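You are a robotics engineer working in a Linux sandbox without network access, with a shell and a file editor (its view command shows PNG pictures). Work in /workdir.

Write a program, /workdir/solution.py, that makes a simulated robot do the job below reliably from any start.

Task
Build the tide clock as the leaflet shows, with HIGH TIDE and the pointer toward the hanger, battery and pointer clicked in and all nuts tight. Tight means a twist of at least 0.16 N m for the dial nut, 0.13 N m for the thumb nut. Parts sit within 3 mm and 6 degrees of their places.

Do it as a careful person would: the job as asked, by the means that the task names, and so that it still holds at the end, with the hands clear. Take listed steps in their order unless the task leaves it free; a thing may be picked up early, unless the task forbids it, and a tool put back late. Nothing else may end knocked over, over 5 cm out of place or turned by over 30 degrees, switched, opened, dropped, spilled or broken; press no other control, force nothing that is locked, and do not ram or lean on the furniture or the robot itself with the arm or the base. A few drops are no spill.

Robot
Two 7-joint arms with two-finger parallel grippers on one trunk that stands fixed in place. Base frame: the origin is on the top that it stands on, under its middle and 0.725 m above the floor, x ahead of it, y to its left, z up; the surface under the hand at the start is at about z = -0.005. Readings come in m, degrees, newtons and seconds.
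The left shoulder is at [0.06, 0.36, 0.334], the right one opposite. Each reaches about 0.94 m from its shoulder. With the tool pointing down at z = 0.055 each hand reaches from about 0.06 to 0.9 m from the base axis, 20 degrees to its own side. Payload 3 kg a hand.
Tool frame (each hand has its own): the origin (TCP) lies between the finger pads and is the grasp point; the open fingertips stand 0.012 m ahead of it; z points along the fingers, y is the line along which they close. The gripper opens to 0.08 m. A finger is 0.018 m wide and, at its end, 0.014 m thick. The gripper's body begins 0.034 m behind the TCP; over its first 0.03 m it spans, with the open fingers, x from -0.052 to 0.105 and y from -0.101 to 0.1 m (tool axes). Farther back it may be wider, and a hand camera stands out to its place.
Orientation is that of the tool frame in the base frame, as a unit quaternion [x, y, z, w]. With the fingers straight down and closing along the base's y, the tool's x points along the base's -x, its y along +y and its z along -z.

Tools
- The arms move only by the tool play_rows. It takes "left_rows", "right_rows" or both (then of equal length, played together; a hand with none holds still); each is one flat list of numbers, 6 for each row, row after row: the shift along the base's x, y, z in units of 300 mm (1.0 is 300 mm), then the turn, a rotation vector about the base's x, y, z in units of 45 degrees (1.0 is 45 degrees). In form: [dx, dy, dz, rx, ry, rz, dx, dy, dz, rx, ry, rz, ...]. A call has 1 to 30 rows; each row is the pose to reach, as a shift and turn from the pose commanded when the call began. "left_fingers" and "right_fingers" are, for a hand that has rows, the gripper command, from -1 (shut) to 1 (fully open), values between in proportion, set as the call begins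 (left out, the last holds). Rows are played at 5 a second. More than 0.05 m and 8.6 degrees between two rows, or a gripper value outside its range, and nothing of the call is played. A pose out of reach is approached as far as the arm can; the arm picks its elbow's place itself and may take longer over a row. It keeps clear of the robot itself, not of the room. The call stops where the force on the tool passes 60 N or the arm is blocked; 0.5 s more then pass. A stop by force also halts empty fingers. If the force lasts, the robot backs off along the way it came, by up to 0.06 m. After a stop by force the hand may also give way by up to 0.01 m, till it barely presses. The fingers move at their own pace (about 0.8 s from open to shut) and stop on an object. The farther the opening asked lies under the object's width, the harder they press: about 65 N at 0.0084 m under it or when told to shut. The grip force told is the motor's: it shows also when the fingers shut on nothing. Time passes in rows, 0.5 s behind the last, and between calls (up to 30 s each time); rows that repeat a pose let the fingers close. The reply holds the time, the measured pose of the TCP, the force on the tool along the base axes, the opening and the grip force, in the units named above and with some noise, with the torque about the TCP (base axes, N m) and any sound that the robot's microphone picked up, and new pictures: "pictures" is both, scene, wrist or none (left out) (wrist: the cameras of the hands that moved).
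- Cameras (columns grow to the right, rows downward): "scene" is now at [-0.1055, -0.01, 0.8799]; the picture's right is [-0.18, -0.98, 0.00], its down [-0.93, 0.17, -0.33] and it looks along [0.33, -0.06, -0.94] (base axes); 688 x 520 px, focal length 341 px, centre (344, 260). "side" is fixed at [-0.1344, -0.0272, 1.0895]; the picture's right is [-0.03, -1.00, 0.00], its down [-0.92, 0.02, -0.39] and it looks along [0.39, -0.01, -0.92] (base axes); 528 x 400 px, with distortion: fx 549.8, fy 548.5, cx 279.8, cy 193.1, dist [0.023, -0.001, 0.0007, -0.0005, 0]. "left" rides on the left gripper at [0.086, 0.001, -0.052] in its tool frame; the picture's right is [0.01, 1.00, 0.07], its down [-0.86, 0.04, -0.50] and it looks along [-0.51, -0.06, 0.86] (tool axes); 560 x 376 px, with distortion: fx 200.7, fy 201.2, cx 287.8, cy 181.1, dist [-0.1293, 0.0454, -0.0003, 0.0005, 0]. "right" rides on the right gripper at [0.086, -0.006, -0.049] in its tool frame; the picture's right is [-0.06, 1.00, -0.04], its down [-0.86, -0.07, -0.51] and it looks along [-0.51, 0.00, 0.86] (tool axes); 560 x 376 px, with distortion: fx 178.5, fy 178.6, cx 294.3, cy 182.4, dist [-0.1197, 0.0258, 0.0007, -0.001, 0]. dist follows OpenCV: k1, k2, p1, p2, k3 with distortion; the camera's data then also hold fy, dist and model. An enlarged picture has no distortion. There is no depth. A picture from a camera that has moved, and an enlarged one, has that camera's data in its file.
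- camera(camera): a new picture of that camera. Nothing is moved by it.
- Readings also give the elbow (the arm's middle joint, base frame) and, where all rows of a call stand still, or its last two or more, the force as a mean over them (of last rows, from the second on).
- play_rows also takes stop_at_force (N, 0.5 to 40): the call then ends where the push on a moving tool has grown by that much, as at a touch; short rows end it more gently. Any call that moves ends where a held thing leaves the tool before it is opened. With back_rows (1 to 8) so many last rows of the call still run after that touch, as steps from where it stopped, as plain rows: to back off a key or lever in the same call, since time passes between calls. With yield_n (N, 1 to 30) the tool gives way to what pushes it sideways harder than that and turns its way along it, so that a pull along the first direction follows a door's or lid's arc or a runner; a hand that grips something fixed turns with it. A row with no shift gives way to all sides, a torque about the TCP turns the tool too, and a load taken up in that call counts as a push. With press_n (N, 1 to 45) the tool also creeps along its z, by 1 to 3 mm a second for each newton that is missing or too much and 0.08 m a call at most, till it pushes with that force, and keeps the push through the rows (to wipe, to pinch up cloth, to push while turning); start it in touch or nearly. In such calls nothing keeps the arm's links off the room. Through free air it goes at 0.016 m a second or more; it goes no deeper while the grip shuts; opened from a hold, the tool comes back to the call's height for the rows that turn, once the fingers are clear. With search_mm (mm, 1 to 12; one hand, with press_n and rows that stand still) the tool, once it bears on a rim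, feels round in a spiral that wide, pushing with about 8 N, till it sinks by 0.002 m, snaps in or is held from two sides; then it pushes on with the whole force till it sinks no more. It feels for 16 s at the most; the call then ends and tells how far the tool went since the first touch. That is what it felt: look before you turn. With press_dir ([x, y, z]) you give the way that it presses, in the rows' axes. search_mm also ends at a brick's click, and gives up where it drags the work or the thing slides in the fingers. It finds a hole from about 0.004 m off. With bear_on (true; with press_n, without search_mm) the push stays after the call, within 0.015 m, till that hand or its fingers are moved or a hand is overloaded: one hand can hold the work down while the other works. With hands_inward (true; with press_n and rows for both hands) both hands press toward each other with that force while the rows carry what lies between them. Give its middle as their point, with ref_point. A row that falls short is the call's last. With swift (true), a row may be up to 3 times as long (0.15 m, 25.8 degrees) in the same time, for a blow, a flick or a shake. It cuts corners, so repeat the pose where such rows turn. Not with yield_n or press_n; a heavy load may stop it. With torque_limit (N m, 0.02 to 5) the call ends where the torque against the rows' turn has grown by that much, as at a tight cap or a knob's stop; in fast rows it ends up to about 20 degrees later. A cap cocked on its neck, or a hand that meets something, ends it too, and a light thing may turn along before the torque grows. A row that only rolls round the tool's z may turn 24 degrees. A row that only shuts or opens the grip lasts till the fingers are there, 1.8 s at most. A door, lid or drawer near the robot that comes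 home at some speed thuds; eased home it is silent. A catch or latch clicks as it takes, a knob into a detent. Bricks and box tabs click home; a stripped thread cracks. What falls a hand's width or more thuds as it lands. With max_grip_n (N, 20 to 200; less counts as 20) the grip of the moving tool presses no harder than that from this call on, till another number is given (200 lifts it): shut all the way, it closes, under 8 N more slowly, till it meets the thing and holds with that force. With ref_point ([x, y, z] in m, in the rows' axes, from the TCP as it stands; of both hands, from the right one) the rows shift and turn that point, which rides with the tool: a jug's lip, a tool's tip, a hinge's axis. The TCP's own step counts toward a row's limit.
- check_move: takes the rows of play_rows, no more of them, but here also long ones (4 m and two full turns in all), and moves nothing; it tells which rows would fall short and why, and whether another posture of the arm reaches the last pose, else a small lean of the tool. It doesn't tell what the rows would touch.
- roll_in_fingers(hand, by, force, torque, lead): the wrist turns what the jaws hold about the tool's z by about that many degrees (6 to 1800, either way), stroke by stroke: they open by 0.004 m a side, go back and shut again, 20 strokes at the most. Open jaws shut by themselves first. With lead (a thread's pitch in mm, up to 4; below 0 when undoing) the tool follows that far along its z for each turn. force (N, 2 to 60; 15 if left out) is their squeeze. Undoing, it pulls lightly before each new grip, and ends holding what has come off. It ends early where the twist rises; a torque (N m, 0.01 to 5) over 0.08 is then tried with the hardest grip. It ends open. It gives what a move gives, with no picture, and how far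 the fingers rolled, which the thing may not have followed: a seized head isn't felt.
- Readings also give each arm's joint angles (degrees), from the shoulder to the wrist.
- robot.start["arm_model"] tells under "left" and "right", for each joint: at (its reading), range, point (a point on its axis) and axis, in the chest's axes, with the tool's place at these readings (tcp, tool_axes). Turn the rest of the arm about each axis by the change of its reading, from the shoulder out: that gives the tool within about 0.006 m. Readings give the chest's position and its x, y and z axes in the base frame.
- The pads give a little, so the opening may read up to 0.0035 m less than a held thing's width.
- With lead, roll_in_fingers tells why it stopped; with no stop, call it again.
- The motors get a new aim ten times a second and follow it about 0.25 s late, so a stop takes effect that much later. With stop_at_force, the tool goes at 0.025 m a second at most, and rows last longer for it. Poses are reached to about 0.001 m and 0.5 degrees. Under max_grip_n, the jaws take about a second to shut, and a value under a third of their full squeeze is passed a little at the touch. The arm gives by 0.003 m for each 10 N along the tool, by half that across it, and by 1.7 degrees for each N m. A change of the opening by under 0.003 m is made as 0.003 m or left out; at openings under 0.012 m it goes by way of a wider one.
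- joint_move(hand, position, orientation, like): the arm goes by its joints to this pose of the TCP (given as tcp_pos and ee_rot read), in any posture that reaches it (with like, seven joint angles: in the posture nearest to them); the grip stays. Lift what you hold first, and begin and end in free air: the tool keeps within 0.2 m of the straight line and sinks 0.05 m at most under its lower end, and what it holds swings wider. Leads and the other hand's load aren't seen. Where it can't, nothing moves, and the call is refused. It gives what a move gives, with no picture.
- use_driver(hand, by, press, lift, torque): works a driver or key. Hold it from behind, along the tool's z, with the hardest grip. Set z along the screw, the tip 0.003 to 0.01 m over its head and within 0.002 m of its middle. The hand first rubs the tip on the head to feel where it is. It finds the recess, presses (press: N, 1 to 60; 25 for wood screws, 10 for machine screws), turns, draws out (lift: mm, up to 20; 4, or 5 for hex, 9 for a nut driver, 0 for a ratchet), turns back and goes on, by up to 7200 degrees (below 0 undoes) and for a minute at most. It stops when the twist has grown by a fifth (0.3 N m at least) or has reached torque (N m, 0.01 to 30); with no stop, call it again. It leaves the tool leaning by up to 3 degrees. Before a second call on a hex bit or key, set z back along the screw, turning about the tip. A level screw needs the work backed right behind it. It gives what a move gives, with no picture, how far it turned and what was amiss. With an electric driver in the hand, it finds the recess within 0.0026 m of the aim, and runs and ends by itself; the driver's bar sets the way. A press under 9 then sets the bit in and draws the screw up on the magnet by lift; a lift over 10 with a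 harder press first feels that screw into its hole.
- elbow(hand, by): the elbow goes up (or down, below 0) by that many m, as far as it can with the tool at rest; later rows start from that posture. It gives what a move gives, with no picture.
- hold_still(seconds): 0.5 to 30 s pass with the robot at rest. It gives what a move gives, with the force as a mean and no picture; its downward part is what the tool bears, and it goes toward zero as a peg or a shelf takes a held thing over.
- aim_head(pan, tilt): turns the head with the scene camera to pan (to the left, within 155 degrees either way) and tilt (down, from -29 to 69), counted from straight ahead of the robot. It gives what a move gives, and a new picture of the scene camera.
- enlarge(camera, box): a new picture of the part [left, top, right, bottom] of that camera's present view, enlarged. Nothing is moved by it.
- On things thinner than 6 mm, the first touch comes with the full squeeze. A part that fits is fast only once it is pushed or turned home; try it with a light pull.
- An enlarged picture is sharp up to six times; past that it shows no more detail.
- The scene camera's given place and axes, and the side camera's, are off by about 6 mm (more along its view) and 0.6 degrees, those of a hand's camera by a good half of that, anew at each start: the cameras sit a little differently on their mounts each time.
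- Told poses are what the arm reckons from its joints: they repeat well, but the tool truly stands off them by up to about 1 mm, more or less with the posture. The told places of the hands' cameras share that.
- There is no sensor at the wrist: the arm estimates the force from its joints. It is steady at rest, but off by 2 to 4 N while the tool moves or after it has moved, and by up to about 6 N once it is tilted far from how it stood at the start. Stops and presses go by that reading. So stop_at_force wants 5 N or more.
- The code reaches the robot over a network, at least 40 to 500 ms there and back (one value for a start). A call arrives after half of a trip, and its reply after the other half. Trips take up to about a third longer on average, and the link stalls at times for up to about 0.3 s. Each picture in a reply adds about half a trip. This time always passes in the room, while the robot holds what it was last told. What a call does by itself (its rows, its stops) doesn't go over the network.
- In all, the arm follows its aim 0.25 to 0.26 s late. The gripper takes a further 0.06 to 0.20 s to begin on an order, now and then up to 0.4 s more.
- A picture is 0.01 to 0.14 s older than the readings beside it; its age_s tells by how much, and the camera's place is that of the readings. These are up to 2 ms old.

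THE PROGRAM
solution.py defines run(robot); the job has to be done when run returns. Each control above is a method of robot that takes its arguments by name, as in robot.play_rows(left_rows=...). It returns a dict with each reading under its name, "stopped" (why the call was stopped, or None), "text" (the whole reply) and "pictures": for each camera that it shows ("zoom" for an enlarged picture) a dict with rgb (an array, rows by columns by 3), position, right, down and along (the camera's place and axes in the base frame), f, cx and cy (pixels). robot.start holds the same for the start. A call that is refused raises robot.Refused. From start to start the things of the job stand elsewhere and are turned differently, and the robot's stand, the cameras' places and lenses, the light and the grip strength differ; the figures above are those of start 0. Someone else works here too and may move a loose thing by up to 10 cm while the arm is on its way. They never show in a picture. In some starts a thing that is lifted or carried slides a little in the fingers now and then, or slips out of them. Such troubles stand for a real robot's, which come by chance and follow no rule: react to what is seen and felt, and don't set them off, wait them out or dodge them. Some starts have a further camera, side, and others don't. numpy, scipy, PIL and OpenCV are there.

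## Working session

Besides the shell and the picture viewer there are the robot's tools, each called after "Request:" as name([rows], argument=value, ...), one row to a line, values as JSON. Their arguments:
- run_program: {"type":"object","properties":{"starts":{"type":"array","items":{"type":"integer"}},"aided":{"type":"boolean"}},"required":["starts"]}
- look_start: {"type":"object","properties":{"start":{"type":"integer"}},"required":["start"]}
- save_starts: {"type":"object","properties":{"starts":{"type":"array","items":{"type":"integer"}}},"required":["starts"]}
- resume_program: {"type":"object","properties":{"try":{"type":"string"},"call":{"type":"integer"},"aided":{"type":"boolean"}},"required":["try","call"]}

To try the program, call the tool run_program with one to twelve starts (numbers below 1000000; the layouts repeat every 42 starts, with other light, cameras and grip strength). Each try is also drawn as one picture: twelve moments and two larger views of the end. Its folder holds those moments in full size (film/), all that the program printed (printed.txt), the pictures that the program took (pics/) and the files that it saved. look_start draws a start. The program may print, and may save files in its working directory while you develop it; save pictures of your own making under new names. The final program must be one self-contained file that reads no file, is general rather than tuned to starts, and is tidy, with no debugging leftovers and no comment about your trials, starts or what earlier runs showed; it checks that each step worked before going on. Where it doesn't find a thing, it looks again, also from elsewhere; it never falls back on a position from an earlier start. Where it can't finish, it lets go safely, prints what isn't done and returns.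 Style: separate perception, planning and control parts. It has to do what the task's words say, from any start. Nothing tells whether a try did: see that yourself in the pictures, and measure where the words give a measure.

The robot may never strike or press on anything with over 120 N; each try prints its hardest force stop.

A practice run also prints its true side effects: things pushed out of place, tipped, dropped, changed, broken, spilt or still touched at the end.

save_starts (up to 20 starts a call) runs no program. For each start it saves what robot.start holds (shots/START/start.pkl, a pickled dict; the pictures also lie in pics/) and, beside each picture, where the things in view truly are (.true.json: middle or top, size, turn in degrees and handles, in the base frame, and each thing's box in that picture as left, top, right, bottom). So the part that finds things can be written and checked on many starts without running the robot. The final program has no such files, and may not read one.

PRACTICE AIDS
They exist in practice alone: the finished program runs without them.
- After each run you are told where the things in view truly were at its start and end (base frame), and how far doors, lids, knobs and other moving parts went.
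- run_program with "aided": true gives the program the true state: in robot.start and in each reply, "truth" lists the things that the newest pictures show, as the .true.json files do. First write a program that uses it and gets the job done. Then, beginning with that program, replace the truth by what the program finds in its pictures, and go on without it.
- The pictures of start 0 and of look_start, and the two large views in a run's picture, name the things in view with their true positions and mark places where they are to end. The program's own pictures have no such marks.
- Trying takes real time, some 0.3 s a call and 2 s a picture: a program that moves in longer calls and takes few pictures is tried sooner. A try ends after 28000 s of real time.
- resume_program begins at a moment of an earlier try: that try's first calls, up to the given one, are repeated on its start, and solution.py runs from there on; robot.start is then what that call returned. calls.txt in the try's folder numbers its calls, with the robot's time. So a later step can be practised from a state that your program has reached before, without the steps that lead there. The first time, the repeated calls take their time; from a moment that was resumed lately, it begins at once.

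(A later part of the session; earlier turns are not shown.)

Request:
run_program(starts=[113,115,117,122,123,124,125,126], aided=true)

```text
start 113: the program ran to its end; ended at 1098 s after 945 calls; force stops 0; side effects: none; picture: runs/054_start113/film.png
truly, at the start (base frame, m): wooden clock case middle [0.162, 0.117, 0.026], turned -10.0 degrees; clock movement middle [0.347, 0.164, 0.017], turned 28.0 degrees; tide dial middle [0.371, 0.376, 0.0], turned -106.0 degrees; porthole ring middle [0.359, -0.326, 0.003], turned 146.0 degrees; clock battery middle [0.24, 0.291, 0.007], turned -93.0 degrees; dial nut middle [0.113, -0.119, -0.001], turned 173.0 degrees; clock pointer middle [0.184, -0.262, 0.001], turned -40.0 degrees; thumb nut middle [0.306, -0.178, 0.001], turned -50.0 degrees; thumb nut middle [0.307, -0.009, 0.001], turned 125.0 degrees; leaflet middle [0.583, 0.102, 0.137], turned -88.0 degrees
truly, at the end (base frame, m): wooden clock case middle [0.18, 0.128, 0.026], turned 178.0 degrees; clock movement middle [0.181, 0.153, 0.023], turned 178.0 degrees; tide dial middle [0.182, 0.149, 0.032], turned 180.0 degrees; porthole ring middle [0.182, 0.148, 0.036], turned 178.0 degrees; clock battery middle [0.182, 0.169, 0.018], turned 178.0 degrees; dial nut middle [0.181, 0.149, 0.033], turned 66.0 degrees; clock pointer middle [0.181, 0.133, 0.045], turned 178.0 degrees; thumb nut middle [0.115, 0.15, 0.051], turned -55.0 degrees; thumb nut middle [0.247, 0.147, 0.051], turned 156.0 degrees
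[164] Setback: the dial is no longer under the hand
[945] The tide clock is built.

start 115: the program ran to its end; ended at 1353 s after 874 calls; force stops 0; side effects: none; picture: runs/054_start115/film.png
truly, at the start (base frame, m): wooden clock case middle [0.36, -0.083, 0.026], turned 97.0 degrees; clock movement middle [0.096, -0.023, 0.016], turned -112.0 degrees; tide dial middle [0.405, 0.157, -0.002], turned -7.0 degrees; porthole ring middle [0.31, -0.366, 0.001], turned 179.0 degrees; clock battery middle [0.383, -0.234, -0.001], turned 137.0 degrees; dial nut middle [0.163, -0.485, -0.004], turned 42.0 degrees; clock pointer middle [0.243, 0.085, -0.002], turned 10.0 degrees; thumb nut middle [0.156, -0.116, -0.002], turned 174.0 degrees; thumb nut middle [0.213, -0.285, -0.002], turned -93.0 degrees; leaflet middle [0.586, -0.158, 0.122], turned -100.0 degrees
truly, at the end (base frame, m): wooden clock case middle [0.348, -0.066, 0.026], turned 10.0 degrees; clock movement middle [0.352, -0.091, 0.023], turned 10.0 degrees; tide dial middle [0.351, -0.087, 0.032], turned 12.0 degrees; porthole ring middle [0.351, -0.088, 0.036], turned -170.0 degrees; clock battery middle [0.355, -0.108, 0.017], turned 9.0 degrees; dial nut middle [0.351, -0.087, 0.033], turned -50.0 degrees; clock pointer middle [0.348, -0.07, 0.046], turned 10.0 degrees; thumb nut middle [0.281, -0.1, 0.053], turned -14.0 degrees; thumb nut middle [0.421, -0.075, 0.053], turned 42.0 degrees
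[180] Setback: the left hand was stopped on its way down: stopped in row 18 (left hand): the held thing left the tool; the commanded pose is now the measured one
[874] The tide clock is built.

start 117: the program ran to its end; ended at 956 s after 843 calls; force stops 0; side effects: none; picture: runs/054_start117/film.png
truly, at the start (base frame, m): wooden clock case middle [0.365, 0.005, 0.03], turned 84.0 degrees; clock movement middle [0.208, 0.047, 0.022], turned 159.0 degrees; tide dial middle [0.428, 0.208, 0.005], turned 11.0 degrees; porthole ring middle [0.542, -0.332, 0.008], turned -6.0 degrees; clock battery middle [0.375, -0.147, 0.006], turned -112.0 degrees; dial nut middle [0.378, -0.386, 0.004], turned 126.0 degrees; clock pointer middle [0.248, 0.206, 0.012], turned -171.0 degrees; thumb nut middle [0.315, -0.377, 0.006], turned 125.0 degrees; thumb nut middle [0.27, -0.088, 0.006], turned 160.0 degrees; leaflet middle [0.657, -0.004, 0.125], turned -80.0 degrees
truly, at the end (base frame, m): wooden clock case middle [0.354, 0.015, 0.03], turned 58.0 degrees; clock movement middle [0.374, 0.003, 0.028], turned 58.0 degrees; tide dial middle [0.37, 0.004, 0.036], turned 60.0 degrees; porthole ring middle [0.371, 0.005, 0.04], turned 58.0 degrees; clock battery middle [0.387, -0.006, 0.023], turned 58.0 degrees; dial nut middle [0.371, 0.005, 0.037], turned -16.0 degrees; clock pointer middle [0.357, 0.013, 0.048], turned 59.0 degrees; thumb nut middle [0.404, 0.06, 0.055], turned -31.0 degrees; thumb nut middle [0.337, -0.05, 0.055], turned -12.0 degrees
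[843] The tide clock is built.

start 122: the program ran to its end; ended at 933 s after 847 calls; force stops 0; side effects: none; picture: runs/054_start122/film.png
truly, at the start (base frame, m): wooden clock case middle [0.379, -0.004, 0.03], turned -90.0 degrees; clock movement middle [0.177, 0.182, 0.021], turned -81.0 degrees; tide dial middle [0.343, 0.257, 0.003], turned 135.0 degrees; porthole ring middle [0.566, -0.241, 0.007], turned 97.0 degrees; clock battery middle [0.298, -0.293, 0.004], turned 122.0 degrees; dial nut middle [0.191, -0.055, 0.002], turned 48.0 degrees; clock pointer middle [0.221, 0.262, 0.004], turned 166.0 degrees; thumb nut middle [0.436, -0.378, 0.004], turned -46.0 degrees; thumb nut middle [0.291, -0.17, 0.004], turned 132.0 degrees; leaflet middle [0.631, 0.094, 0.128], turned -88.0 degrees
truly, at the end (base frame, m): wooden clock case middle [0.378, 0.002, 0.03], turned 168.0 degrees; clock movement middle [0.383, 0.027, 0.028], turned 168.0 degrees; tide dial middle [0.382, 0.022, 0.036], turned 169.0 degrees; porthole ring middle [0.382, 0.023, 0.041], turned -12.0 degrees; clock battery middle [0.386, 0.043, 0.023], turned 168.0 degrees; dial nut middle [0.382, 0.023, 0.038], turned 120.0 degrees; clock pointer middle [0.379, 0.006, 0.05], turned 168.0 degrees; thumb nut middle [0.45, 0.009, 0.057], turned 131.0 degrees; thumb nut middle [0.314, 0.037, 0.057], turned -146.0 degrees
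[847] The tide clock is built.

start 123: the program ran to its end; ended at 1298 s after 852 calls; force stops 0; side effects: none; picture: runs/054_start123/film.png
truly, at the start (base frame, m): wooden clock case middle [0.27, -0.049, 0.03], turned -56.0 degrees; clock movement middle [0.105, 0.18, 0.021], turned -24.0 degrees; tide dial middle [0.364, 0.21, 0.003], turned 174.0 degrees; porthole ring middle [0.407, -0.268, 0.006], turned 83.0 degrees; clock battery middle [0.132, -0.255, 0.003], turned 16.0 degrees; dial nut middle [0.299, 0.102, 0.001], turned -71.0 degrees; clock pointer middle [0.197, 0.146, 0.003], turned 7.0 degrees; thumb nut middle [0.216, -0.307, 0.003], turned 10.0 degrees; thumb nut middle [0.29, -0.203, 0.003], turned -169.0 degrees; leaflet middle [0.596, -0.015, 0.14], turned -84.0 degrees
truly, at the end (base frame, m): wooden clock case middle [0.296, -0.092, 0.03], turned -151.0 degrees; clock movement middle [0.284, -0.069, 0.027], turned -151.0 degrees; tide dial middle [0.286, -0.073, 0.036], turned -150.0 degrees; porthole ring middle [0.285, -0.073, 0.041], turned 29.0 degrees; clock battery middle [0.275, -0.054, 0.022], turned -151.0 degrees; dial nut middle [0.286, -0.073, 0.038], turned -49.0 degrees; clock pointer middle [0.294, -0.088, 0.05], turned -151.0 degrees; thumb nut middle [0.224, -0.107, 0.057], turned 86.0 degrees; thumb nut middle [0.348, -0.038, 0.057], turned -7.0 degrees
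[852] The tide clock is built.

start 124: the program ran to its end; ended at 1109 s after 970 calls; force stops 0; side effects: none; picture: runs/054_start124/film.png
truly, at the start (base frame, m): wooden clock case middle [0.379, 0.035, 0.024], turned -92.0 degrees; clock movement middle [0.387, 0.281, 0.016], turned 75.0 degrees; tide dial middle [0.522, 0.293, -0.002], turned -11.0 degrees; porthole ring middle [0.34, -0.351, 0.001], turned 89.0 degrees; clock battery middle [0.3, 0.263, -0.001], turned -68.0 degrees; dial nut middle [0.151, -0.147, -0.004], turned -152.0 degrees; clock pointer middle [-0.001, -0.111, -0.002], turned 95.0 degrees; thumb nut middle [0.271, -0.081, -0.002], turned 3.0 degrees; thumb nut middle [0.338, -0.094, -0.002], turned -36.0 degrees; leaflet middle [0.621, -0.028, 0.135], turned -101.0 degrees
truly, at the end (base frame, m): wooden clock case middle [0.394, 0.011, 0.024], turned 145.0 degrees; clock movement middle [0.409, 0.031, 0.022], turned 145.0 degrees; tide dial middle [0.407, 0.028, 0.03], turned 145.0 degrees; porthole ring middle [0.406, 0.029, 0.035], turned -35.0 degrees; clock battery middle [0.418, 0.045, 0.017], turned 145.0 degrees; dial nut middle [0.407, 0.028, 0.032], turned -34.0 degrees; clock pointer middle [0.397, 0.014, 0.044], turned 145.0 degrees; thumb nut middle [0.35, 0.067, 0.05], turned 70.0 degrees; thumb nut middle [0.462, -0.011, 0.051], turned -171.0 degrees
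[350] Setback: the pointer does not show where it was seen
[365] Setback: the pointer does not show where it was seen
[374] Setback: the pointer does not show where it was seen
[391] Setback: the pointer does not show where it was seen
[970] The tide clock is built.

start 125: the program ran to its end; ended at 994 s after 843 calls; force stops 0; side effects: none; picture: runs/054_start125/film.png
truly, at the start (base frame, m): wooden clock case middle [0.379, 0.066, 0.027], turned -107.0 degrees; clock movement middle [0.141, 0.062, 0.019], turned -23.0 degrees; tide dial middle [0.383, 0.259, 0.001], turned 10.0 degrees; porthole ring middle [0.396, -0.164, 0.004], turned 125.0 degrees; clock battery middle [0.274, 0.25, 0.002], turned -84.0 degrees; dial nut middle [0.12, -0.01, -0.001], turned -107.0 degrees; clock pointer middle [0.246, -0.245, 0.001], turned 13.0 degrees; thumb nut middle [0.239, -0.164, 0.001], turned -180.0 degrees; thumb nut middle [0.167, -0.083, 0.001], turned 68.0 degrees; leaflet middle [0.606, 0.056, 0.129], turned -88.0 degrees
truly, at the end (base frame, m): wooden clock case middle [0.347, 0.1, 0.027], turned 173.0 degrees; clock movement middle [0.35, 0.124, 0.025], turned 173.0 degrees; tide dial middle [0.349, 0.121, 0.033], turned 174.0 degrees; porthole ring middle [0.349, 0.121, 0.038], turned -7.0 degrees; clock battery middle [0.352, 0.141, 0.02], turned 173.0 degrees; dial nut middle [0.35, 0.12, 0.035], turned 26.0 degrees; clock pointer middle [0.348, 0.104, 0.047], turned 173.0 degrees; thumb nut middle [0.417, 0.112, 0.054], turned 80.0 degrees; thumb nut middle [0.282, 0.128, 0.053], turned -157.0 degrees
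[843] The tide clock is built.

start 126: the program ran to its end; ended at 1282 s after 1153 calls; force stops 0; side effects: none; picture: runs/054_start126/film.png
truly, at the start (base frame, m): wooden clock case middle [0.24, -0.028, 0.025], turned -89.0 degrees; clock movement middle [0.082, 0.231, 0.017], turned 103.0 degrees; tide dial middle [0.289, -0.373, 0.0], turned 96.0 degrees; porthole ring middle [0.401, 0.292, 0.004], turned -169.0 degrees; clock battery middle [0.226, 0.281, 0.007], turned -98.0 degrees; clock pointer middle [0.158, -0.185, 0.001], turned -151.0 degrees; thumb nut middle [0.123, 0.004, 0.001], turned 36.0 degrees; thumb nut middle [0.066, -0.208, 0.001], turned 153.0 degrees; leaflet middle [0.529, -0.029, 0.128], turned -103.0 degrees
truly, at the end (base frame, m): wooden clock case middle [0.246, -0.048, 0.025], turned 160.0 degrees; clock movement middle [0.254, -0.027, 0.023], turned 160.0 degrees; tide dial middle [0.253, -0.03, 0.031], turned 162.0 degrees; porthole ring middle [0.252, -0.029, 0.035], turned -20.0 degrees; clock battery middle [0.259, -0.012, 0.018], turned 160.0 degrees; clock pointer middle [0.247, -0.045, 0.043], turned 159.0 degrees; thumb nut middle [0.313, -0.051, 0.05], turned 35.0 degrees; thumb nut middle [0.193, -0.008, 0.05], turned -40.0 degrees
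[218] Setback: the dial is no longer under the hand
[1153] The tide clock is built.
```

```bash
cd /workdir; ls runs/053_start115 | head -20; ./lg 054_start124 335 420 | cut -c1-200 | head -120
```

```text
calls.txt
film
film.png
log.txt
ov
ov_022_calibrate.jpg
ov_022_find_again.jpg
ov_025_calibrate.jpg
ov_025_find_again.jpg
ov_028_calibrate.jpg
ov_028_find_again.jpg
ov_031_calibrate.jpg
ov_031_find_again.jpg
ov_040_calibrate.jpg
ov_045_find_again.jpg
ov_045_triangulate.jpg
ov_052_triangulate.jpg
ov_072_find_again.jpg
ov_072_tell_lie.jpg
ov_072_triangulate.jpg
339  417   watch_turning case [367.7 31.7 -7.6] yaw-123.1 tilt0.1 d [0.0 0.1 0.0] sc0.66 n241 ERR[-1.8 0.8 0.4] y-1.1
339  417   watch_turning case [367.7 31.7 -7.6] yaw-123.1 tilt0.1 d [-0.0 0.1 0.0] sc0.66 n241 ERR[-1.8 0.8 0.4] y-1.1
339  417   watch_turning case [367.7 31.7 -7.6] yaw-123.1 tilt0.1 d [0.0 0.1 0.0] sc0.66 n241 ERR[-1.8 0.8 0.4] y-1.1
339  417   watch_turning case [367.7 31.7 -7.6] yaw-123.1 tilt0.1 d [0.0 0.1 0.0] sc0.66 n241 ERR[-1.8 0.8 0.4] y-1.1
339  417   = watch_turning 2.71
339  417   = tighten True
343  422 >> study  case   real672
346  424   find_again True case [369.7 30.2 -7.6] yaw-122.8 sc0.68 ERR[-0.0 -1.0 0.4] y0.2
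347  424   track_clock case [369.8 30.4 -7.7] yaw-122.8 d [0.8 -0.6 -0.1] sc0.58 n474 ERR[0.1 -0.9 0.3] y0.2
347  424   track_clock case [369.8 30.2 -7.6] yaw-122.7 d [0.0 -0.2 -0.0] sc0.92 n182 ERR[0.1 -1.1 0.4] y0.3
348  424   inspect dial nut [369.9 30.1 27.8] yaw-122.7 d [0.1 -0.1 0.0] sc0.57 n87 ERR[-0.1 -0.9 0.8]
348  424 >> fit_part pointer  real677
348  424 >> choose pointer pointer  real677
350  424 >> study  pointer    real680
350  424 PRINT Setback: the pointer does not show where it was seen
350  424 >> free_hands  real680
352  429 >> survey  real682
363  434   seen case [369.9 30.7 -7.6] yaw-123.3 sc0.64 ERR[0.2 -0.6 0.4] y-0.3
363  434   seen ring [337.1 -347.5 -7.6] yaw87.9 sc0.78 ERR[-2.9 3.5 0.4] y-1.1
363  434   seen pointer [18.0 -107.9 -7.6] yaw95.2 sc0.71 ERR[2.4 1.7 0.4] y0.2
363  434   seen thumb nut [271.3 -80.1 -7.6] yaw0.0 sc0.89 ERR[0.3 0.9 0.4]
363  434   seen thumb nut [337.5 -93.6 -7.6] yaw0.0 sc0.86 ERR[-0.5 0.4 0.4]
363  434   seen rest [313.7 317.0 -7.6] yaw80.4 sc0.81 
363  434 >> fit_part pointer  real700
363  434 >> choose pointer pointer  real700
365  434 >> study  pointer    real706
365  434 PRINT Setback: the pointer does not show where it was seen
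365  434 >> free_hands  real707
365  434 >> survey  real707
372  434   seen case [369.9 30.6 -7.6] yaw-123.3 sc0.65 ERR[0.2 -0.6 0.4] y-0.3
372  434   seen ring [338.0 -348.4 -7.6] yaw87.9 sc0.73 ERR[-2.0 2.6 0.4] y-1.1
372  434   seen pointer [18.0 -107.9 -7.6] yaw95.2 sc0.60 ERR[2.4 1.7 0.4] y0.2
372  434   seen thumb nut [271.3 -80.1 -7.6] yaw0.0 sc0.89 ERR[0.3 0.9 0.4]
372  434   seen thumb nut [337.5 -93.6 -7.6] yaw0.0 sc0.86 ERR[-0.5 0.4 0.4]
372  434   seen rest [313.7 317.1 -7.6] yaw80.2 sc0.81 
372  434 >> fit_part pointer  real720
372  434 >> choose pointer pointer  real720
374  434 >> study  pointer    real727
374  434 PRINT Setback: the pointer does not show where it was seen
374  434 >> free_hands  real728
374  434 >> survey  real728
381  434   seen case [369.9 30.7 -7.6] yaw-123.3 sc0.64 ERR[0.2 -0.6 0.4] y-0.3
381  434   seen ring [338.1 -348.4 -7.6] yaw87.9 sc0.73 ERR[-1.9 2.6 0.4] y-1.1
381  434   seen pointer [17.6 266.0 -1.7] yaw91.1 sc0.55 ERR[1.9 375.5 6.3] y-3.9
381  434   seen thumb nut [271.3 -80.1 -7.6] yaw0.0 sc0.89 ERR[0.3 0.9 0.4]
381  434   seen thumb nut [337.5 -93.6 -7.6] yaw0.0 sc0.87 ERR[-0.5 0.4 0.4]
381  434   seen rest [313.7 317.1 -7.6] yaw80.6 sc0.80 
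381  434 >> fit_part pointer  real742
381  434 >> choose pointer pointer  real742
381  434 >> study  pointer   real743
391  434 PRINT Setback: the pointer does not show where it was seen
391  434 >> free_hands  real762
391  434 >> survey  real762
398  434   seen case [369.9 30.7 -7.6] yaw-123.3 sc0.64 ERR[0.2 -0.5 0.4] y-0.3
398  434   seen ring [338.1 -348.4 -7.6] yaw87.9 sc0.73 ERR[-1.9 2.6 0.4] y-1.1
398  434   seen pointer [-13.8 -111.1 -1.7] yaw-81.2 sc0.53 ERR[-29.4 -1.5 6.3] y-176.2
398  434   seen thumb nut [271.3 -80.1 -7.6] yaw0.0 sc0.89 ERR[0.3 0.9 0.4]
398  434   seen thumb nut [337.5 -93.6 -7.6] yaw0.0 sc0.86 ERR[-0.5 0.4 0.4]
398  434   seen rest [313.6 317.1 -7.6] yaw79.6 sc0.80 
398  434 >> fit_part pointer  real776
398  434 >> choose pointer pointer  real776
420  434 >> study  pointer    real804
```

```bash
cd /workdir; ./lg 054_start124 348 351 all | cut -c1-330; ./lg 054_start124 398 470 all | grep -v "seen " | cut -c1-260 | head -90
```

```text
348  424   . enlarge left
348  424   inspect dial nut [369.9 30.1 27.8] yaw-122.7 d [0.1 -0.1 0.0] sc0.57 n87 ERR[-0.1 -0.9 0.8]
348  424 >> fit_part pointer  real677
348  424 >> choose pointer pointer  real677
349  424   . check left ok
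350  424   . check left ok
350  424 >> study  pointer    real680
350  424 PRINT Setback: the pointer does not show where it was seen
350  424 >> free_hands  real680
351  428   . play_ l 1 [397.9 41.8 192.5] F [-0.4 1.4 -0.5] Tz -0.06 w23.4 
398  434   . enlarge scene
398  434 >> fit_part pointer  real776
398  434 >> choose pointer pointer  real776
399  434   . check right ok
400  434   . check right right hand would fall short: row 24 (row 24: the arm would meet the robot's body; short by 0.015 m and 2.0 degrees; another posture of the arm re
401  434   . check right ok
402  434   . check right right hand would fall short: row 23 (row 23: the arm would meet the robot's body; short by 0.016 m and 3.0 degrees; another posture of the arm re
403  434   . check right ok
404  434   . check right ok
405  434   . check right ok
406  434   . check right right hand would fall short: row 24 (row 24: the arm would meet the robot's body; short by 0.017 m and 1.0 degrees; another posture of the arm re
407  434   . check right ok
408  434   . check right ok
409  434   . check right ok
410  434   . check right right hand would fall short: row 24 (row 24: the arm would meet the robot's body; short by 0.04 m and 7.0 degrees; another posture of the arm rea
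411  434   . check right ok
412  434   . check right right hand would fall short: row 24 (row 24: the arm would meet the robot's body; short by 0.01 m and 1.0 degrees; another posture of the arm rea
413  434   . check right ok
414  434   . check right right hand would fall short: row 24 (row 24: the arm would meet the robot's body; short by 0.015 m and 1.0 degrees; another posture of the arm re
415  434   . check right ok
416  434   . check right right hand would fall short: row 18, 19, 20, 21, 22, 23, 24, 25, 26, 27, 28, 29, 30 (row 18: joint 2, 7 at its end (1 is at the shoulder); short 
417  434   . check right right hand would fall short: row 19, 20, 21, 22, 23, 24, 25, 26, 27, 28, 29, 30 (row 19: joint 2, 7 at its end (1 is at the shoulder); short by 0
418  434   . check right right hand would fall short: row 22, 23, 24, 25, 26, 27, 28, 29 (row 22: the arm would meet the robot's body; short by 0.023 m and 31.0 degrees; 
419  434   . check left ok
420  434   . check left ok
420  434 >> study  pointer    real804
421  434   . check left ok
422  496   . play_ l 20 [78.7 -111.7 138.1] F [0.0 0.4 -0.5] Tz -0.08 w20.3 
423  497   . play_ l 2 [42.9 -117.8 118.1] F [-1.5 1.0 -2.1] Tz 0.22 w20.3 
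424  497   . enlarge left
424  497   find_again False pointer [-13.8 -111.1 -1.7] yaw-81.2 sc0.53 ERR[-29.4 -1.5 6.3] y-176.2
425  497   . enlarge left
425  497   find_again True pointer [15.2 -109.5 -7.6] yaw95.6 sc0.79 ERR[-0.4 0.0 0.4] y0.6
426  497   . check left ok
427  500   . play_ l 2 [40.5 -117.1 112.8] F [-1.3 1.1 -2.1] Tz -0.03 w20.3 
428  500   . enlarge left
428  500   find_again True pointer [15.4 -109.3 -7.6] yaw95.3 sc0.82 ERR[-0.2 0.2 0.4] y0.3
429  500   . check left ok
430  500   . check left ok
430  500   move left table [0. 0. 4.] 60 pitch 54 cost1.35
430  500 >> take  pointer   real817
431  500   . check left ok
432  505   . play_ l 9 [19.3 -110.8 85.6] F [-1.0 0.4 -1.4] Tz -0.12 w20.3 
433  508   . play_ l 3 [19.4 -111.0 26.6] F [-0.3 0.7 -2.0] Tz -0.09 w20.3 
434  508   . enlarge left
434  508   triangulate pointer [15.6 -109.3 -7.9] yaw95.4 d [0.1 0.0 -0.3] sc0.64 n284 ERR[-0.0 0.2 0.1] y0.4
434  508   triangulate pointer [15.6 -109.2 -8.0] yaw95.4 d [0.1 0.1 -0.2] sc0.78 n143 ERR[0.0 0.4 -0.0] y0.4
435  509   . play_ l 1 [19.4 -110.9 26.7] F [-0.3 0.7 -2.0] Tz -0.08 w20.3 
436  511   . play_ l 7 [19.7 -110.5 10.4] F [-1.7 0.9 -0.9] Tz 0.03 w20.3 
437  512   . play_ l 1 [19.7 -110.5 10.5] F [-1.7 0.8 -0.6] Tz 0.02 w11.2 
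438  514   . play_ l 4 [19.4 -110.8 88.7] F [-0.7 0.5 -2.0] Tz -0.3 w11.2 
438  514 >> set_down    real827
439  515   . elbow l 0 [19.3 -111.0 88.8] F [-1.1 -0.2 -1.6] Tz -0.3 w11.2 left hand out of reach, approached as far as the arm can: row 1
440  515   . check left ok
441  521   . play_ l 24 [299.8 60.4 89.0] F [-0.7 1.7 -1.6] Tz 0.02 w11.2 
442  526   . play_ l 22 [334.4 79.8 88.6] F [-1.4 0.3 -1.9] Tz 0.05 w11.2 
443  529   . play_ l 5 [451.4 194.6 88.9] F [-1.8 0.7 -2.6] Tz 0.16 w11.2 
444  529   . check left ok
445  532   . play_ l 3 [451.6 194.6 32.7] F [-0.2 -0.8 -2.9] Tz 0.19 w11.2 
446  536   . play_ l 19 [451.8 194.8 10.3] F [-0.6 0.0 -1.6] Tz 0.1 w11.2 stopped in row 17 (left hand): FORCE
447  537   . play_ l 1 [451.8 194.7 10.3] F [-1.6 -0.2 5.0] Tz 0.07 w11.2 
448  538   . play_ l 1 [451.9 193.7 10.3] F [-0.7 0.2 -1.8] Tz 0.17 w11.2 
449  539   . play_ l 1 [451.9 193.7 10.3] F [-0.7 0.1 -2.2] Tz 0.17 w18.2 
450  540   . play_ l 4 [451.6 194.4 105.5] F [-2.1 1.0 -4.5] Tz 0.16 w18.2 
450  540 >> choose pointer pointer  real857
451  540   . check left ok
452  540   . check left ok
452  540 >> study  pointer    real857
453  540   . check left ok
454  546   . play_ l 19 [486.2 153.1 93.2] F [-1.6 -0.4 -2.6] Tz -0.02 w21.3 
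455  549   . play_ l 13 [506.7 125.3 85.1] F [-1.6 1.8 0.5] Tz -0.04 w21.3 
456  549   . enlarge left
456  549   find_again True pointer [452.1 189.1 -7.6] yaw-141.9 sc0.82 ERR[-0.6 -1.0 0.4] y0.1
457  549   . check left ok
458  552   . play_ l 5 [429.6 229.7 82.9] F [-1.1 0.3 -0.6] Tz -0.07 w21.3 
459  554   . play_ l 2 [429.7 230.1 41.7] F [-0.5 -0.3 1.0] Tz 0.01 w21.3 
460  554   . enlarge left
460  554   tell_lie pointer [452.2 189.1 -7.6] yaw-141.9 tilt2.5 d [-0.0 -0.1 -0.0] sc0.68 n257 ERR[-0.5 -1.1 0.4] y0.1
461  554   . check left ok
462  554   . check left ok
462  554   move left clock [0 0 4] 270 pitch 0.0 cost0.05
462  554 >> take  pointer   real878
463  554   . check left ok
464  562   . play_ l 4 [452.1 189.0 82.7] F [0.1 2.6 -1.2] Tz 0.03 w21.3 
465  565   . play_ l 3 [452.6 189.3 24.8] F [-1.2 1.0 -1.8] Tz 0.15 w21.3 
466  565   . enlarge left
466  565   triangulate pointer [452.2 189.2 -7.3] yaw-142.0 d [-0.1 -0.1 0.3] sc0.66 n260 ERR[-0.5 -0.9 0.7] y-0.0
466  565   triangulate pointer [452.3 189.4 -7.4] yaw-142.0 d [0.1 0.2 -0.0] sc0.76 n118 ERR[-0.4 -0.8 0.6] y-0.0
467  566   . play_ l 1 [452.4 189.3 24.5] F [-1.2 1.0 -1.9] Tz 0.13 w21.3 
468  568   . play_ l 7 [452.3 189.4 8.8] F [-0.4 1.7 -2.1] Tz 0.17 w21.3 
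```

```bash
cd /workdir; cat src/g_room.py src/h_plan.py
```

```text
# ======================================================================================
# Planning: room to move
# ======================================================================================

UPPER_ARM, FOREARM, WRIST_OFFSET, HAND_LENGTH = 0.327, 0.393, 0.088, 0.207
MIDDLE_TWIST = {"left": 135.0, "right": 225.0}
TWIST_RANGE = 156.0
FINGERTIP = 0.012
ROW_SHIFT, ROW_TURN = 0.044, 7.5


def skin(shape, spacing):
    """Points in metres all over the boxes of a shape."""
    points = []
    for low, high in shape.boxes:
        grid = lattice(*(np.linspace(a, b, math.ceil((b - a) / spacing) + 1) for a, b in zip(low, high)))
        points.append(grid[((grid == low) | (grid == high)).any(axis=1)])
    return np.vstack(points) * MM


PALM_SKIN = skin(PALM, 16)


@lru_cache(maxsize=None)
def finger_skin(opening):
    return skin(draw_fingers(opening), 7)


def lean_and_yaw(R):
    """Splits a tool orientation into its lean from straight down (a rotation vector) and its yaw."""
    lean = unit(np.cross(-UP, R[:, 2])) * math.degrees(math.acos(np.clip(-R[2, 2], -1, 1)))
    return lean, bearing(turn(-lean) @ R[:, 0])


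class Posture:
    """Roughly how an arm stands, elbow up, with its tool at a pose."""

    def __init__(self, hand, pose):
        self.shoulder = SHOULDERS[hand]
        self.pose = pose
        flange = pose.apply((0, 0, -HAND_LENGTH))
        self.swing = bearing(flange - self.shoulder)
        self.lean, yaw = lean_and_yaw(pose.R)
        self.twist = wrap(yaw - self.swing - MIDDLE_TWIST[hand])
        self.yaw = self.swing + MIDDLE_TWIST[hand] + self.twist
        self.wrist = flange - WRIST_OFFSET * unit(np.cross(pose.R[:, 2], heading(self.swing + 90)))
        self.stretch = np.linalg.norm(self.wrist - self.shoulder)

    @property
    def possible(self):
        return 0.176 < self.stretch < 0.716 and abs(self.twist) < TWIST_RANGE

    @property
    def strain(self):
        """0 for an easy posture, about 1 for each joint that nears its limit."""
        return (max(0.0, 0.25 - self.stretch) / 0.04 + max(0.0, self.stretch - 0.62) / 0.08
                + max(0.0, abs(self.twist) - 125) / 30)

    def links(self):
        """Centres and radii of balls that cover the arm behind the gripper."""
        way = unit(self.wrist - self.shoulder)
        along = np.clip((UPPER_ARM ** 2 - FOREARM ** 2 + self.stretch ** 2) / (2 * self.stretch), -UPPER_ARM, UPPER_ARM)
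        elbow = (self.shoulder + way * along
                 + np.cross(way, heading(self.swing + 90)) * math.sqrt(UPPER_ARM ** 2 - along ** 2))
        centres = [*self.pose.apply(lattice(0, 0, (-0.13, -0.19, -0.25))), self.wrist, (self.wrist + elbow) / 2, elbow]
        return np.array(centres), vec(0.07, 0.055, 0.055, 0.1, 0.09, 0.1)

    def polar(self):
        offset = self.pose.p - self.shoulder
        return vec(math.hypot(*offset[:2]), bearing(offset), self.pose.p[2], self.yaw, *self.lean[:2])


def nearer_hand(place):
    return "left" if place[1] > 0.01 else "right"


def from_polar(hand, polar):
    radius, swing, z, yaw, *lean = polar
    return Pose(SHOULDERS[hand] + radius * heading(swing), turn((*lean, 0)) @ pointing_down(yaw)).at_height(z)


def straight(start, end, shift=ROW_SHIFT):
    """Rows from one pose to another in a straight line."""
    count = math.ceil(max(np.linalg.norm(end.p - start.p) / shift,
                          np.linalg.norm(turn_between(start.R, end.R)) / ROW_TURN, 0.5))
    return [start.toward(end, (k + 1) / count) for k in range(count)]


def sweep(hand, corners):
    """Rows along a line of polar coordinates about the arm's own foot, which keeps the wrist in its range."""
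    rows = []
    for a, b in zip(corners, corners[1:]):
        step = b - a
        length = math.hypot(step[0], max(a[0], b[0]) * math.radians(step[1]), step[2])
        count = math.ceil(max(length / ROW_SHIFT, (abs(step[3]) + 1.5 * np.linalg.norm(step[4:])) / ROW_TURN))
        rows += [from_polar(hand, a + step * (k + 1) / count) for k in range(count)]
    return rows


@dataclass
class Bulk:
    """What moves with a hand: its fingers at an opening, and a held body, placed in the tool frame."""
    opening: float
    load: Body = None

    @cached_property
    def fingers(self):
        return finger_skin(round(self.opening / MM))

    @cached_property
    def points(self):
        return np.vstack([self.fingers, self.load.edges]) if self.load else self.fingers


class Room:
    """What is known to stand where."""

    def __init__(self, table):
        self.table = table
        self.walls = Body(draw_walls(table.depth / MM, table.width / MM), table.pose)
        self.size = 1.0
        self.leaflet = None
        self.clock = None
        self.loose = []
        self.fitted = {}

    @property
    def level(self):
        return self.table.pose.p[2]

    @property
    def things(self):
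        return [*filter(None, [self.clock]), *self.loose]

    @property
    def fixtures(self):
        return [TRUNK, *filter(None, [self.leaflet])]

    @property
    def obstacles(self):
        return [PLATES, *self.fixtures, *(thing.body for thing in self.things)]

    def screens(self, but=None):
        """The things that may hide another one; the rest does not, as things lie in it."""
        return [thing.body for thing in self.things if thing is not but and thing.kind is not REST]

    def supposing(self, thing, body):
        """The room as it would be with a loose thing lying as another body, or with None, without it."""
        room = copy(self)
        room.loose = [other for other in self.loose if other is not thing] + ([Thing(thing.kind, body)] if body else [])
        return room

    def height(self, drawn):
        """The height in the room of a height in the case's drawing."""
        return self.level + drawn * self.size * MM

    def correct(self, offset, size):
        """Shifts and scales all that is known, once a hand has measured the case more exactly."""
        self.size = size
        self.table.pose = self.table.pose.shifted(offset)
        self.walls, self.leaflet = self.walls.shifted(offset), self.leaflet.shifted(offset)
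        for thing in self.things:
            thing.body = Body(thing.body.shape, thing.body.pose.shifted(offset), size)

    def seated(self, seat):
        """The body of a part where it sits, or where it is to sit."""
        play = self.fitted[SEATS[0]][0] * (1, 1, 0) if seat.on_shaft else 0
        place, yaw = self.fitted.get(seat, (vec(*seat.place) + play, seat.lead))
        clock = self.clock.body
        return Body(seat.kind.shape, Pose.upright(clock.to_room(place), clock.pose.yaw + yaw), self.size)

    def is_seated(self, seat, body):
        """Whether a body has found its way into a seat."""
        wanted = self.seated(seat).pose
        askew = seat.kind.symmetry and abs(wrap(body.pose.yaw - wanted.yaw, seat.kind.symmetry)) > 18
        return (flat_distance(body.pose.p, wanted.p) < 2.5 * MM and body.pose.p[2] < self.height(seat.inside)
                and body.pose.tilt < (10 if seat.kind in NUTS else 4) and not askew)

    def gap(self, seat):
        """How far a part in the clock still stands above its seat."""
        return (self.fitted[seat][0][2] - seat.place[2]) * self.size * MM

    def set_gap(self, seat, gap):
        self.build_in(seat, self.seated(seat).shifted(UP * (gap - self.gap(seat))))

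    def skew(self, seat):
        """How far a part in the clock is turned from the way that it was meant to point."""
        return self.fitted[seat][1] - seat.lead

    def clock_without(self, left_out=None):
        """The case with the parts in it as one body."""
        shape = draw_case(("brass", 52)) if any(seat.kind is RING for seat in self.fitted) else draw_case()
        for seat, (place, yaw) in self.fitted.items():
            if seat is not left_out:
                shape.join(seat.kind.shape, place, yaw)
        return Body(shape, self.clock.body.pose, self.size)

    def build_in(self, seat, body):
        """Notes that a part sits in the clock as this body, or with None that it does not."""
        self.fitted.pop(seat, None)
        if body:
            yaw = wrap(body.pose.yaw - self.clock.body.pose.yaw, seat.kind.symmetry) if seat.kind.symmetry else 0.0
            place = self.clock.body.to_drawing(body.pose.p)
            place[:2] = seat.place[:2] + np.clip(place - seat.place, -PLAY, PLAY)[:2]
            self.fitted[seat] = (place, yaw)
        self.clock.body = self.clock_without()
        self.clock.kind = replace(CASE, shape=self.clock.body.shape)

    def clearance(self, hand, poses, bulk, handled=None):
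        """The least gap between the arm and the room at any of some tool poses; the fingers may touch one thing."""
        tips = np.vstack([pose.apply(bulk.points) for pose in poses])
        palm = np.vstack([pose.apply(PALM_SKIN) for pose in poses])
        whole = np.vstack([tips, palm])
        centres, radii = map(np.concatenate, zip(*(Posture(hand, pose).links() for pose in poses)))
        if palm[:, 2].min() < self.level + 2.5 * MM:
            return 0.0
        gaps = [POST.distance(whole).min() / 2 + 0.0035, (POST.distance(centres, 0.15) - radii).min() / 2 + 0.015]
        for side, body in COLUMNS.items():
            gaps.append(body.distance(whole).min() / 2)
            if side != hand:
                gaps.append((body.distance(centres, 0.15) - radii).min() / 2 + 0.004)
        for body in filter(None, (self.walls, self.leaflet)):
            gaps += [body.distance(whole).min() - 0.014, (body.distance(centres, 0.15) - radii).min()]
        fingers = Body(draw_fingers(round(bulk.opening / MM)), min(poses, key=lambda pose: pose.p[2]))
        for thing in self.things:
            if thing is handled or handled and thing.cradles(handled):
                gaps.append(thing.body.distance(palm).min())
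            else:
                gaps += [thing.body.distance(whole).min(), fingers.distance(thing.body.edges).min()]
        return min(gaps)

    def travel_height(self, pose, bulk):
        """The TCP height at which the hand passes over everything on the table, even if its load swings in the fingers."""
        hanging = pose.p[2] - pose.apply(np.vstack([bulk.points, PALM_SKIN]))[:, 2].min()
        return self.height(CASE.shape.height) + hanging + max(0.014, 0.6 * np.abs(bulk.points[:, 0]).max())

    def routes(self, hand, start, end, bulk):
        """Ways from one pose to another that keep clear of the room, the shorter ones first."""
        a, b = Posture(hand, start).polar(), Posture(hand, end).polar()
        lowest = max(self.travel_height(start, bulk), self.travel_height(end, bulk))
        ends = [pose.at_height(max(pose.p[2], lowest)) for pose in (start, end)]
        needed = min(0.012, self.clearance(hand, ends, bulk)) - 0.002
        for extra in (0.0, 0.07, 0.15, 0.25):
            up, down = a.copy(), b.copy()
            up[2], down[2] = max(a[2], lowest + extra), max(b[2], lowest + extra)
            front = Posture(hand, Pose(vec(0.3, SHOULDERS[hand][1] / 6, 0), start.R)).polar()
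            detours = [[], [np.r_[up[:2], down[2:]]], [np.r_[down[:2], up[2:]]],
                       [np.r_[down[0], up[1], down[2:]]], [np.r_[up[0], down[1], up[2:]]],
                       [np.r_[front[:2], up[2:]], np.r_[front[:2], down[2:]]]]
            for detour in detours:
                rows = sweep(hand, [a, up, *detour, down, b]) or [end]
                if self.clearance(hand, [*ends, *(row for row in rows if row.p[2] > lowest - 1e-5)], bulk) >= needed:
                    yield rows

    def parking_places(self, hand):
        """Poses high over an arm's own side of the table, the ones furthest out of the way first."""
        inward = -np.sign(SHOULDERS[hand][1])
        places = [from_polar(hand, (radius, swing, 0.53, swing + 180, 0, 0))
                  for swing in inward * np.arange(0, 70, 10) for radius in (0.34, 0.40, 0.46)]
        return sorted(places, key=lambda place: -min(self.clearance(hand, [place], Bulk(0.08)), 0.02))


# ======================================================================================
# Planning: looks, grips and strokes
# ======================================================================================

FETCH_PITCHES = (0, 20, 35, 48, 51, 54, 57, -10, -21, -30)
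SLACK_TO_TAKE = 9 * MM


def tool_pose(body, grip):
    """The tool's pose for a grip; a pitched hand holds with the lower corners of its pads."""
    R = pointing_down(grip.yaw, grip.pitch)
    pad = vec(-5.5 * np.sign(grip.pitch), 0, 9) * MM
    above_tips = (3 * abs(R[2, 2]) + 3.5 * abs(R[2, 0])) * MM
    spot = (vec(*grip.spot) * body.size + grip.aside * heading(grip.yaw)) * MM
    return body.pose @ Pose(spot + UP * above_tips - R @ pad, R)


def pitched(room, body, grip, pitch):
    """A grip with the hand pitched, taken a little higher if the gripper's body would otherwise meet the table."""
    grip = replace(grip, pitch=pitch)
    short = room.level + 2.7 * MM - tool_pose(body, grip).apply(PALM_SKIN)[:, 2].min()
    return replace(grip, spot=(*grip.spot[:2], grip.spot[2] + round(float(np.clip(short / (body.size * MM), 0, 3)), 1)))


def variants(room, body, grip):
    """A grip with the hand at each pitch, and with the thing nearer to either edge of the pads."""
    return [*(pitched(room, body, grip, pitch) for pitch in FETCH_PITCHES),
            *(replace(grip, aside=grip.aside + 4 * side, cost=grip.cost + 0.8) for side in SIDES)]


def column(room, pose, bulk):
    """Poses from one near the table straight up to the height of travel."""
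    top = max(room.travel_height(pose, bulk) - pose.p[2], 0.0)
    return [pose.raised(height) for height in (0, min(top, 0.012), min(top, 0.03), top)]


def effort(room, hand, poses, bulk, handled=None, roomy=0.006):
    """How awkward some tool poses are for an arm: 0 if easy and roomy, endless if they cannot be had."""
    postures = [Posture(hand, pose) for pose in poses]
    if not all(posture.possible for posture in postures):
        return math.inf
    gap = room.clearance(hand, poses, bulk, handled)
    return max(posture.strain for posture in postures) + 2 * max(0.0, 1 - gap / roomy) if gap > 0 else math.inf


@dataclass
class Move:
    """A thing is to be taken with a grip to a goal, which is in the clock or else on the table."""
    hand: str
    grip: Grip
    thing: Thing
    goal: Body
    into_clock: bool
    cost: float

    @property
    def key(self):
        return self.hand, self.grip, self.into_clock

    @property
    def width(self):
        return self.grip.width * self.goal.size * MM

    @property
    def taking(self):
        return tool_pose(self.thing.body, self.grip)

    @property
    def laden(self):
        return Bulk(self.width, self.thing.body.at(self.taking.inverse() @ self.thing.body.pose))

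    def fills(self, opening):
        """Whether fingers that shut to an opening have the thing between them."""
        return max(self.width - 4.5 * MM, 1 * MM) < opening < self.width + 2.5 * MM


def grip_effort(room, hand, body, grip, slack, handled, roomy):
    """How awkward it is to come straight down to a grip; for that the fingers must close along a nearly level line."""
    pose, bulk = tool_pose(body, grip), Bulk(grip.width * body.size * MM + slack)
    slope = abs(pose.R[2, 1])
    return 8 * slope + effort(room, hand, column(room, pose, bulk), bulk, handled, roomy) if slope < 0.2 else math.inf


def moves_into_clock(room, thing, seat):
    """Ways to put a thing straight into its seat."""
    goal = room.seated(seat).at_height(room.height(seat.landing))
    goals = [goal.swung(angle) for angle in range(0, 360, thing.kind.symmetry or 15)]
    body, known, moves = thing.body, {}, []
    cramp = {hand: fastening_effort(room, hand, seat) for hand in HANDS}
    for hand, grip in itertools.product(HANDS, thing.lie.grips):
        taking = grip.cost + cramp[hand] + grip_effort(room, hand, body, grip, SLACK_TO_TAKE, thing, 0.008)
        if taking == math.inf:
            continue
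        options, twist = [], Posture(hand, tool_pose(body, grip)).twist
        for target in goals:
            pose = tool_pose(target, grip)
            key = (hand, *pose.p.round(3), round(pose.yaw))
            if key not in known:
                known[key] = grip_effort(room, hand, target, grip, grip.slack * MM, thing, 0.004), Posture(hand, pose).twist
            leaving, end_twist = known[key]
            options.append(Move(hand, grip, thing, target, True, taking + leaving + abs(end_twist - twist) / 900))
        moves.append(min(options, key=lambda move: move.cost))
    return [move for move in moves if move.cost < math.inf]


def free_places(room, hand, thing):
    """Places on the table with room for a thing and the fingers round it, the best for an arm first."""
    places = room.table.places(0.02)
    places = places[room.table.covers(places, thing.body.radius + 0.03) & (places[:, 0] > 0.14)]
    bodies = room.supposing(thing, None).obstacles
    gaps = np.min([body.distance(places + UP * 0.002, 0.3) for body in bodies], axis=0) - thing.body.radius
    stretch = {side: np.abs(np.linalg.norm((places - SHOULDERS[side])[:, :2], axis=1) - 0.5) for side in HANDS}
    merit = np.minimum(gaps, 0.05) - np.maximum(stretch[hand] - 0.14, 0) - 0.05 * sum(stretch.values())
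    merit[gaps < 0.008] = -np.inf
    while merit.max() > -np.inf:
        best = places[merit.argmax()]
        merit[np.linalg.norm(places - best, axis=1) < 0.06] = -np.inf
        yield best


def resting_places(room, hand, thing, grip):
    """Bodies as which a thing held with a grip can be set on the table, the best first."""
    awkward = []
    for place in itertools.islice(free_places(room, hand, thing), 12):
        easy = bearing(place - SHOULDERS[hand]) + 180 - grip.yaw
        for angle in (0, 40, -40, 80, -80, 120, -120, 180):
            body = thing.body.at(Pose.upright(place, easy + angle))
            if grip.righting:
                body = body.swung(grip.righting, axis=tool_pose(body, grip).R[:, 1])
                body = body.shifted(UP * (room.level - body.edges[:, 2].min()))
            cost = grip_effort(room, hand, body, grip, SLACK_TO_TAKE, thing, 0.012)
            if cost < 1.0:
                yield body
            elif cost < 2.5:
                awkward.append(body)
    yield from awkward


def settled(room, kind, body, grip):
    """The body of a thing once it has been let go on the table."""
    shape = kind.shape if grip.righting else body.shape
    return Body(shape, Pose.upright(body.pose.p, body.pose.yaw).at_height(room.level), body.size)


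def holds(room, thing):
    """The cost, the hand and the grip of each way to lift a thing off the table, the easiest first."""
    found = []
    for hand, plain in itertools.product(HANDS, thing.lie.spare_grips or thing.lie.grips):
        for grip in [plain] if plain.righting else variants(room, thing.body, plain):
            cost = grip.cost + abs(grip.pitch) / 40 + grip_effort(room, hand, thing.body, grip, SLACK_TO_TAKE, thing, 0.008)
            if cost < math.inf:
                found.append((cost, hand, grip))
    return sorted(found, key=lambda hold: hold[0])


def moves_to_table(room, thing, serves):
    """Ways to set a thing on its feet, or down at some place that serves a purpose, as judged on the room it leaves."""
    for cost, hand, grip in holds(room, thing):
        for body in itertools.islice(resting_places(room, hand, thing, grip), 12):
            if grip.righting or serves(room.supposing(thing, settled(room, thing.kind, body, grip))):
                yield Move(hand, grip, thing, body, False, cost)
                break


def moves_to_fetch(room, thing, seat):
    """Ways to fetch a thing out of an awkward place to one where it can be taken to its seat, or be stood up."""
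    def serves(after):
        moved = after.loose[-1]
        if moved.lie is moved.kind:
            return moves_into_clock(after, moved, seat)
        return any(grip.righting and cost < 2.5 for cost, _, grip in holds(after, moved))

    return moves_to_table(room, thing, serves)


def moves_to_make_room(room, thing, seat):
    """Ways to take aside another loose thing that keeps the hands from this one."""
    def serves(after):
        return moves_into_clock(after, thing, seat) or any(moves_to_fetch(after, thing, seat))

    for other in room.loose:
        if other is not thing and other.body.distance(thing.body.edges, 0.2).min() < 0.15 and serves(room.supposing(other, None)):
            yield from moves_to_table(room, other, serves)


def viewpoints(room, hand, camera, body, like, bulk, distance, slant):
    """Tool poses from which a hand's camera sees a whole body, best at a slant from above and turned like a given one."""
    centre = (body.edges.min(axis=0) + body.edges.max(axis=0)) / 2
    radius = np.linalg.norm(body.edges - centre, axis=1).max() + 0.012
    distance = distance or max(0.14, 1.8 * radius)
    spare = max(0.0, camera.half_angle - math.degrees(math.atan2(radius, distance)))
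    wanted, options = Posture(hand, like), []
    for angle, pitch, further in itertools.product(range(-180, 180, 30), (0, 20, 35, 48, -20), (1.0, 1.4)):
        R = pointing_down(wanted.yaw + angle, pitch)
        for aside in {float(np.clip(30 - pitch - slant, -spare, spare)), 0.0}:
            sight = R @ turn((0, aside, 0)) @ camera.mount.R[:, 2]
            eye = centre - sight * distance * further
            pose = Pose(eye - R @ camera.mount.p, R)
            posture = Posture(hand, pose)
            cost = (abs(math.degrees(math.acos(-sight[2])) - slant) / 40 + abs(posture.twist - wanted.twist) / 120
                    + 2 * (further - 1) + np.linalg.norm(posture.lean - wanted.lean) / 25 + posture.strain)
            line = np.linspace(centre + UP * 0.01, eye, 16)
            if posture.possible and all(fixture.distance(line).min() > 0 for fixture in room.fixtures):
                options.append((cost, pose))
    for _, pose in sorted(options, key=lambda option: option[0]):
        if pose.p[2] > room.level + 0.04 and room.clearance(hand, column(room, pose, bulk), bulk) > 0.012:
            yield pose


def poses_to_press(room, hand, point, yaws):
    """Tool poses that put the shut fingertips on a point of the clock, the best first."""
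    poses = [Pose(point + UP * FINGERTIP, pointing_down(yaw)) for yaw in yaws]
    costs = [effort(room, hand, column(room, pose, Bulk(0)), Bulk(0), room.clock) + k / 50 for k, pose in enumerate(poses)]
    return [poses[k] for k in np.argsort(costs) if costs[k] < math.inf]


def stroke_range(room, hand, point, opening):
    """The widest run of tool yaws, as its lowest and highest, through which a hand can roll about a point."""
    middle = bearing(point - SHOULDERS[hand]) + MIDDLE_TWIST[hand]
    yaws = middle + np.arange(-150, 151, 7.5)

    def clear(yaw):
        pose = Pose(point, pointing_down(yaw))
        return Posture(hand, pose).possible and room.clearance(hand, [pose], Bulk(opening), room.clock) > 0.002

    runs = [list(run) for free, run in itertools.groupby(yaws, clear) if free]
    run = max(runs, key=len, default=[middle])
    return run[0], run[-1]


def fastening_effort(room, hand, seat):
    """How awkward it is for a hand to fasten a part: a folded arm feels forces badly, and a nut wants long strokes."""
    grip = seat.kind.grips[0]
    pose = tool_pose(room.seated(seat), grip)
    folded = min(max(0.0, 0.29 - Posture(hand, pose).stretch) / 0.025, 2.5)
    if seat.kind not in NUTS:
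        return folded / 2
    low, high = stroke_range(room, hand, pose.p, grip.width * room.size * MM + SLACK_TO_TAKE)
    return folded + max(0.0, 150 - (high - low)) / 30 if high - low >= 60 else math.inf
```

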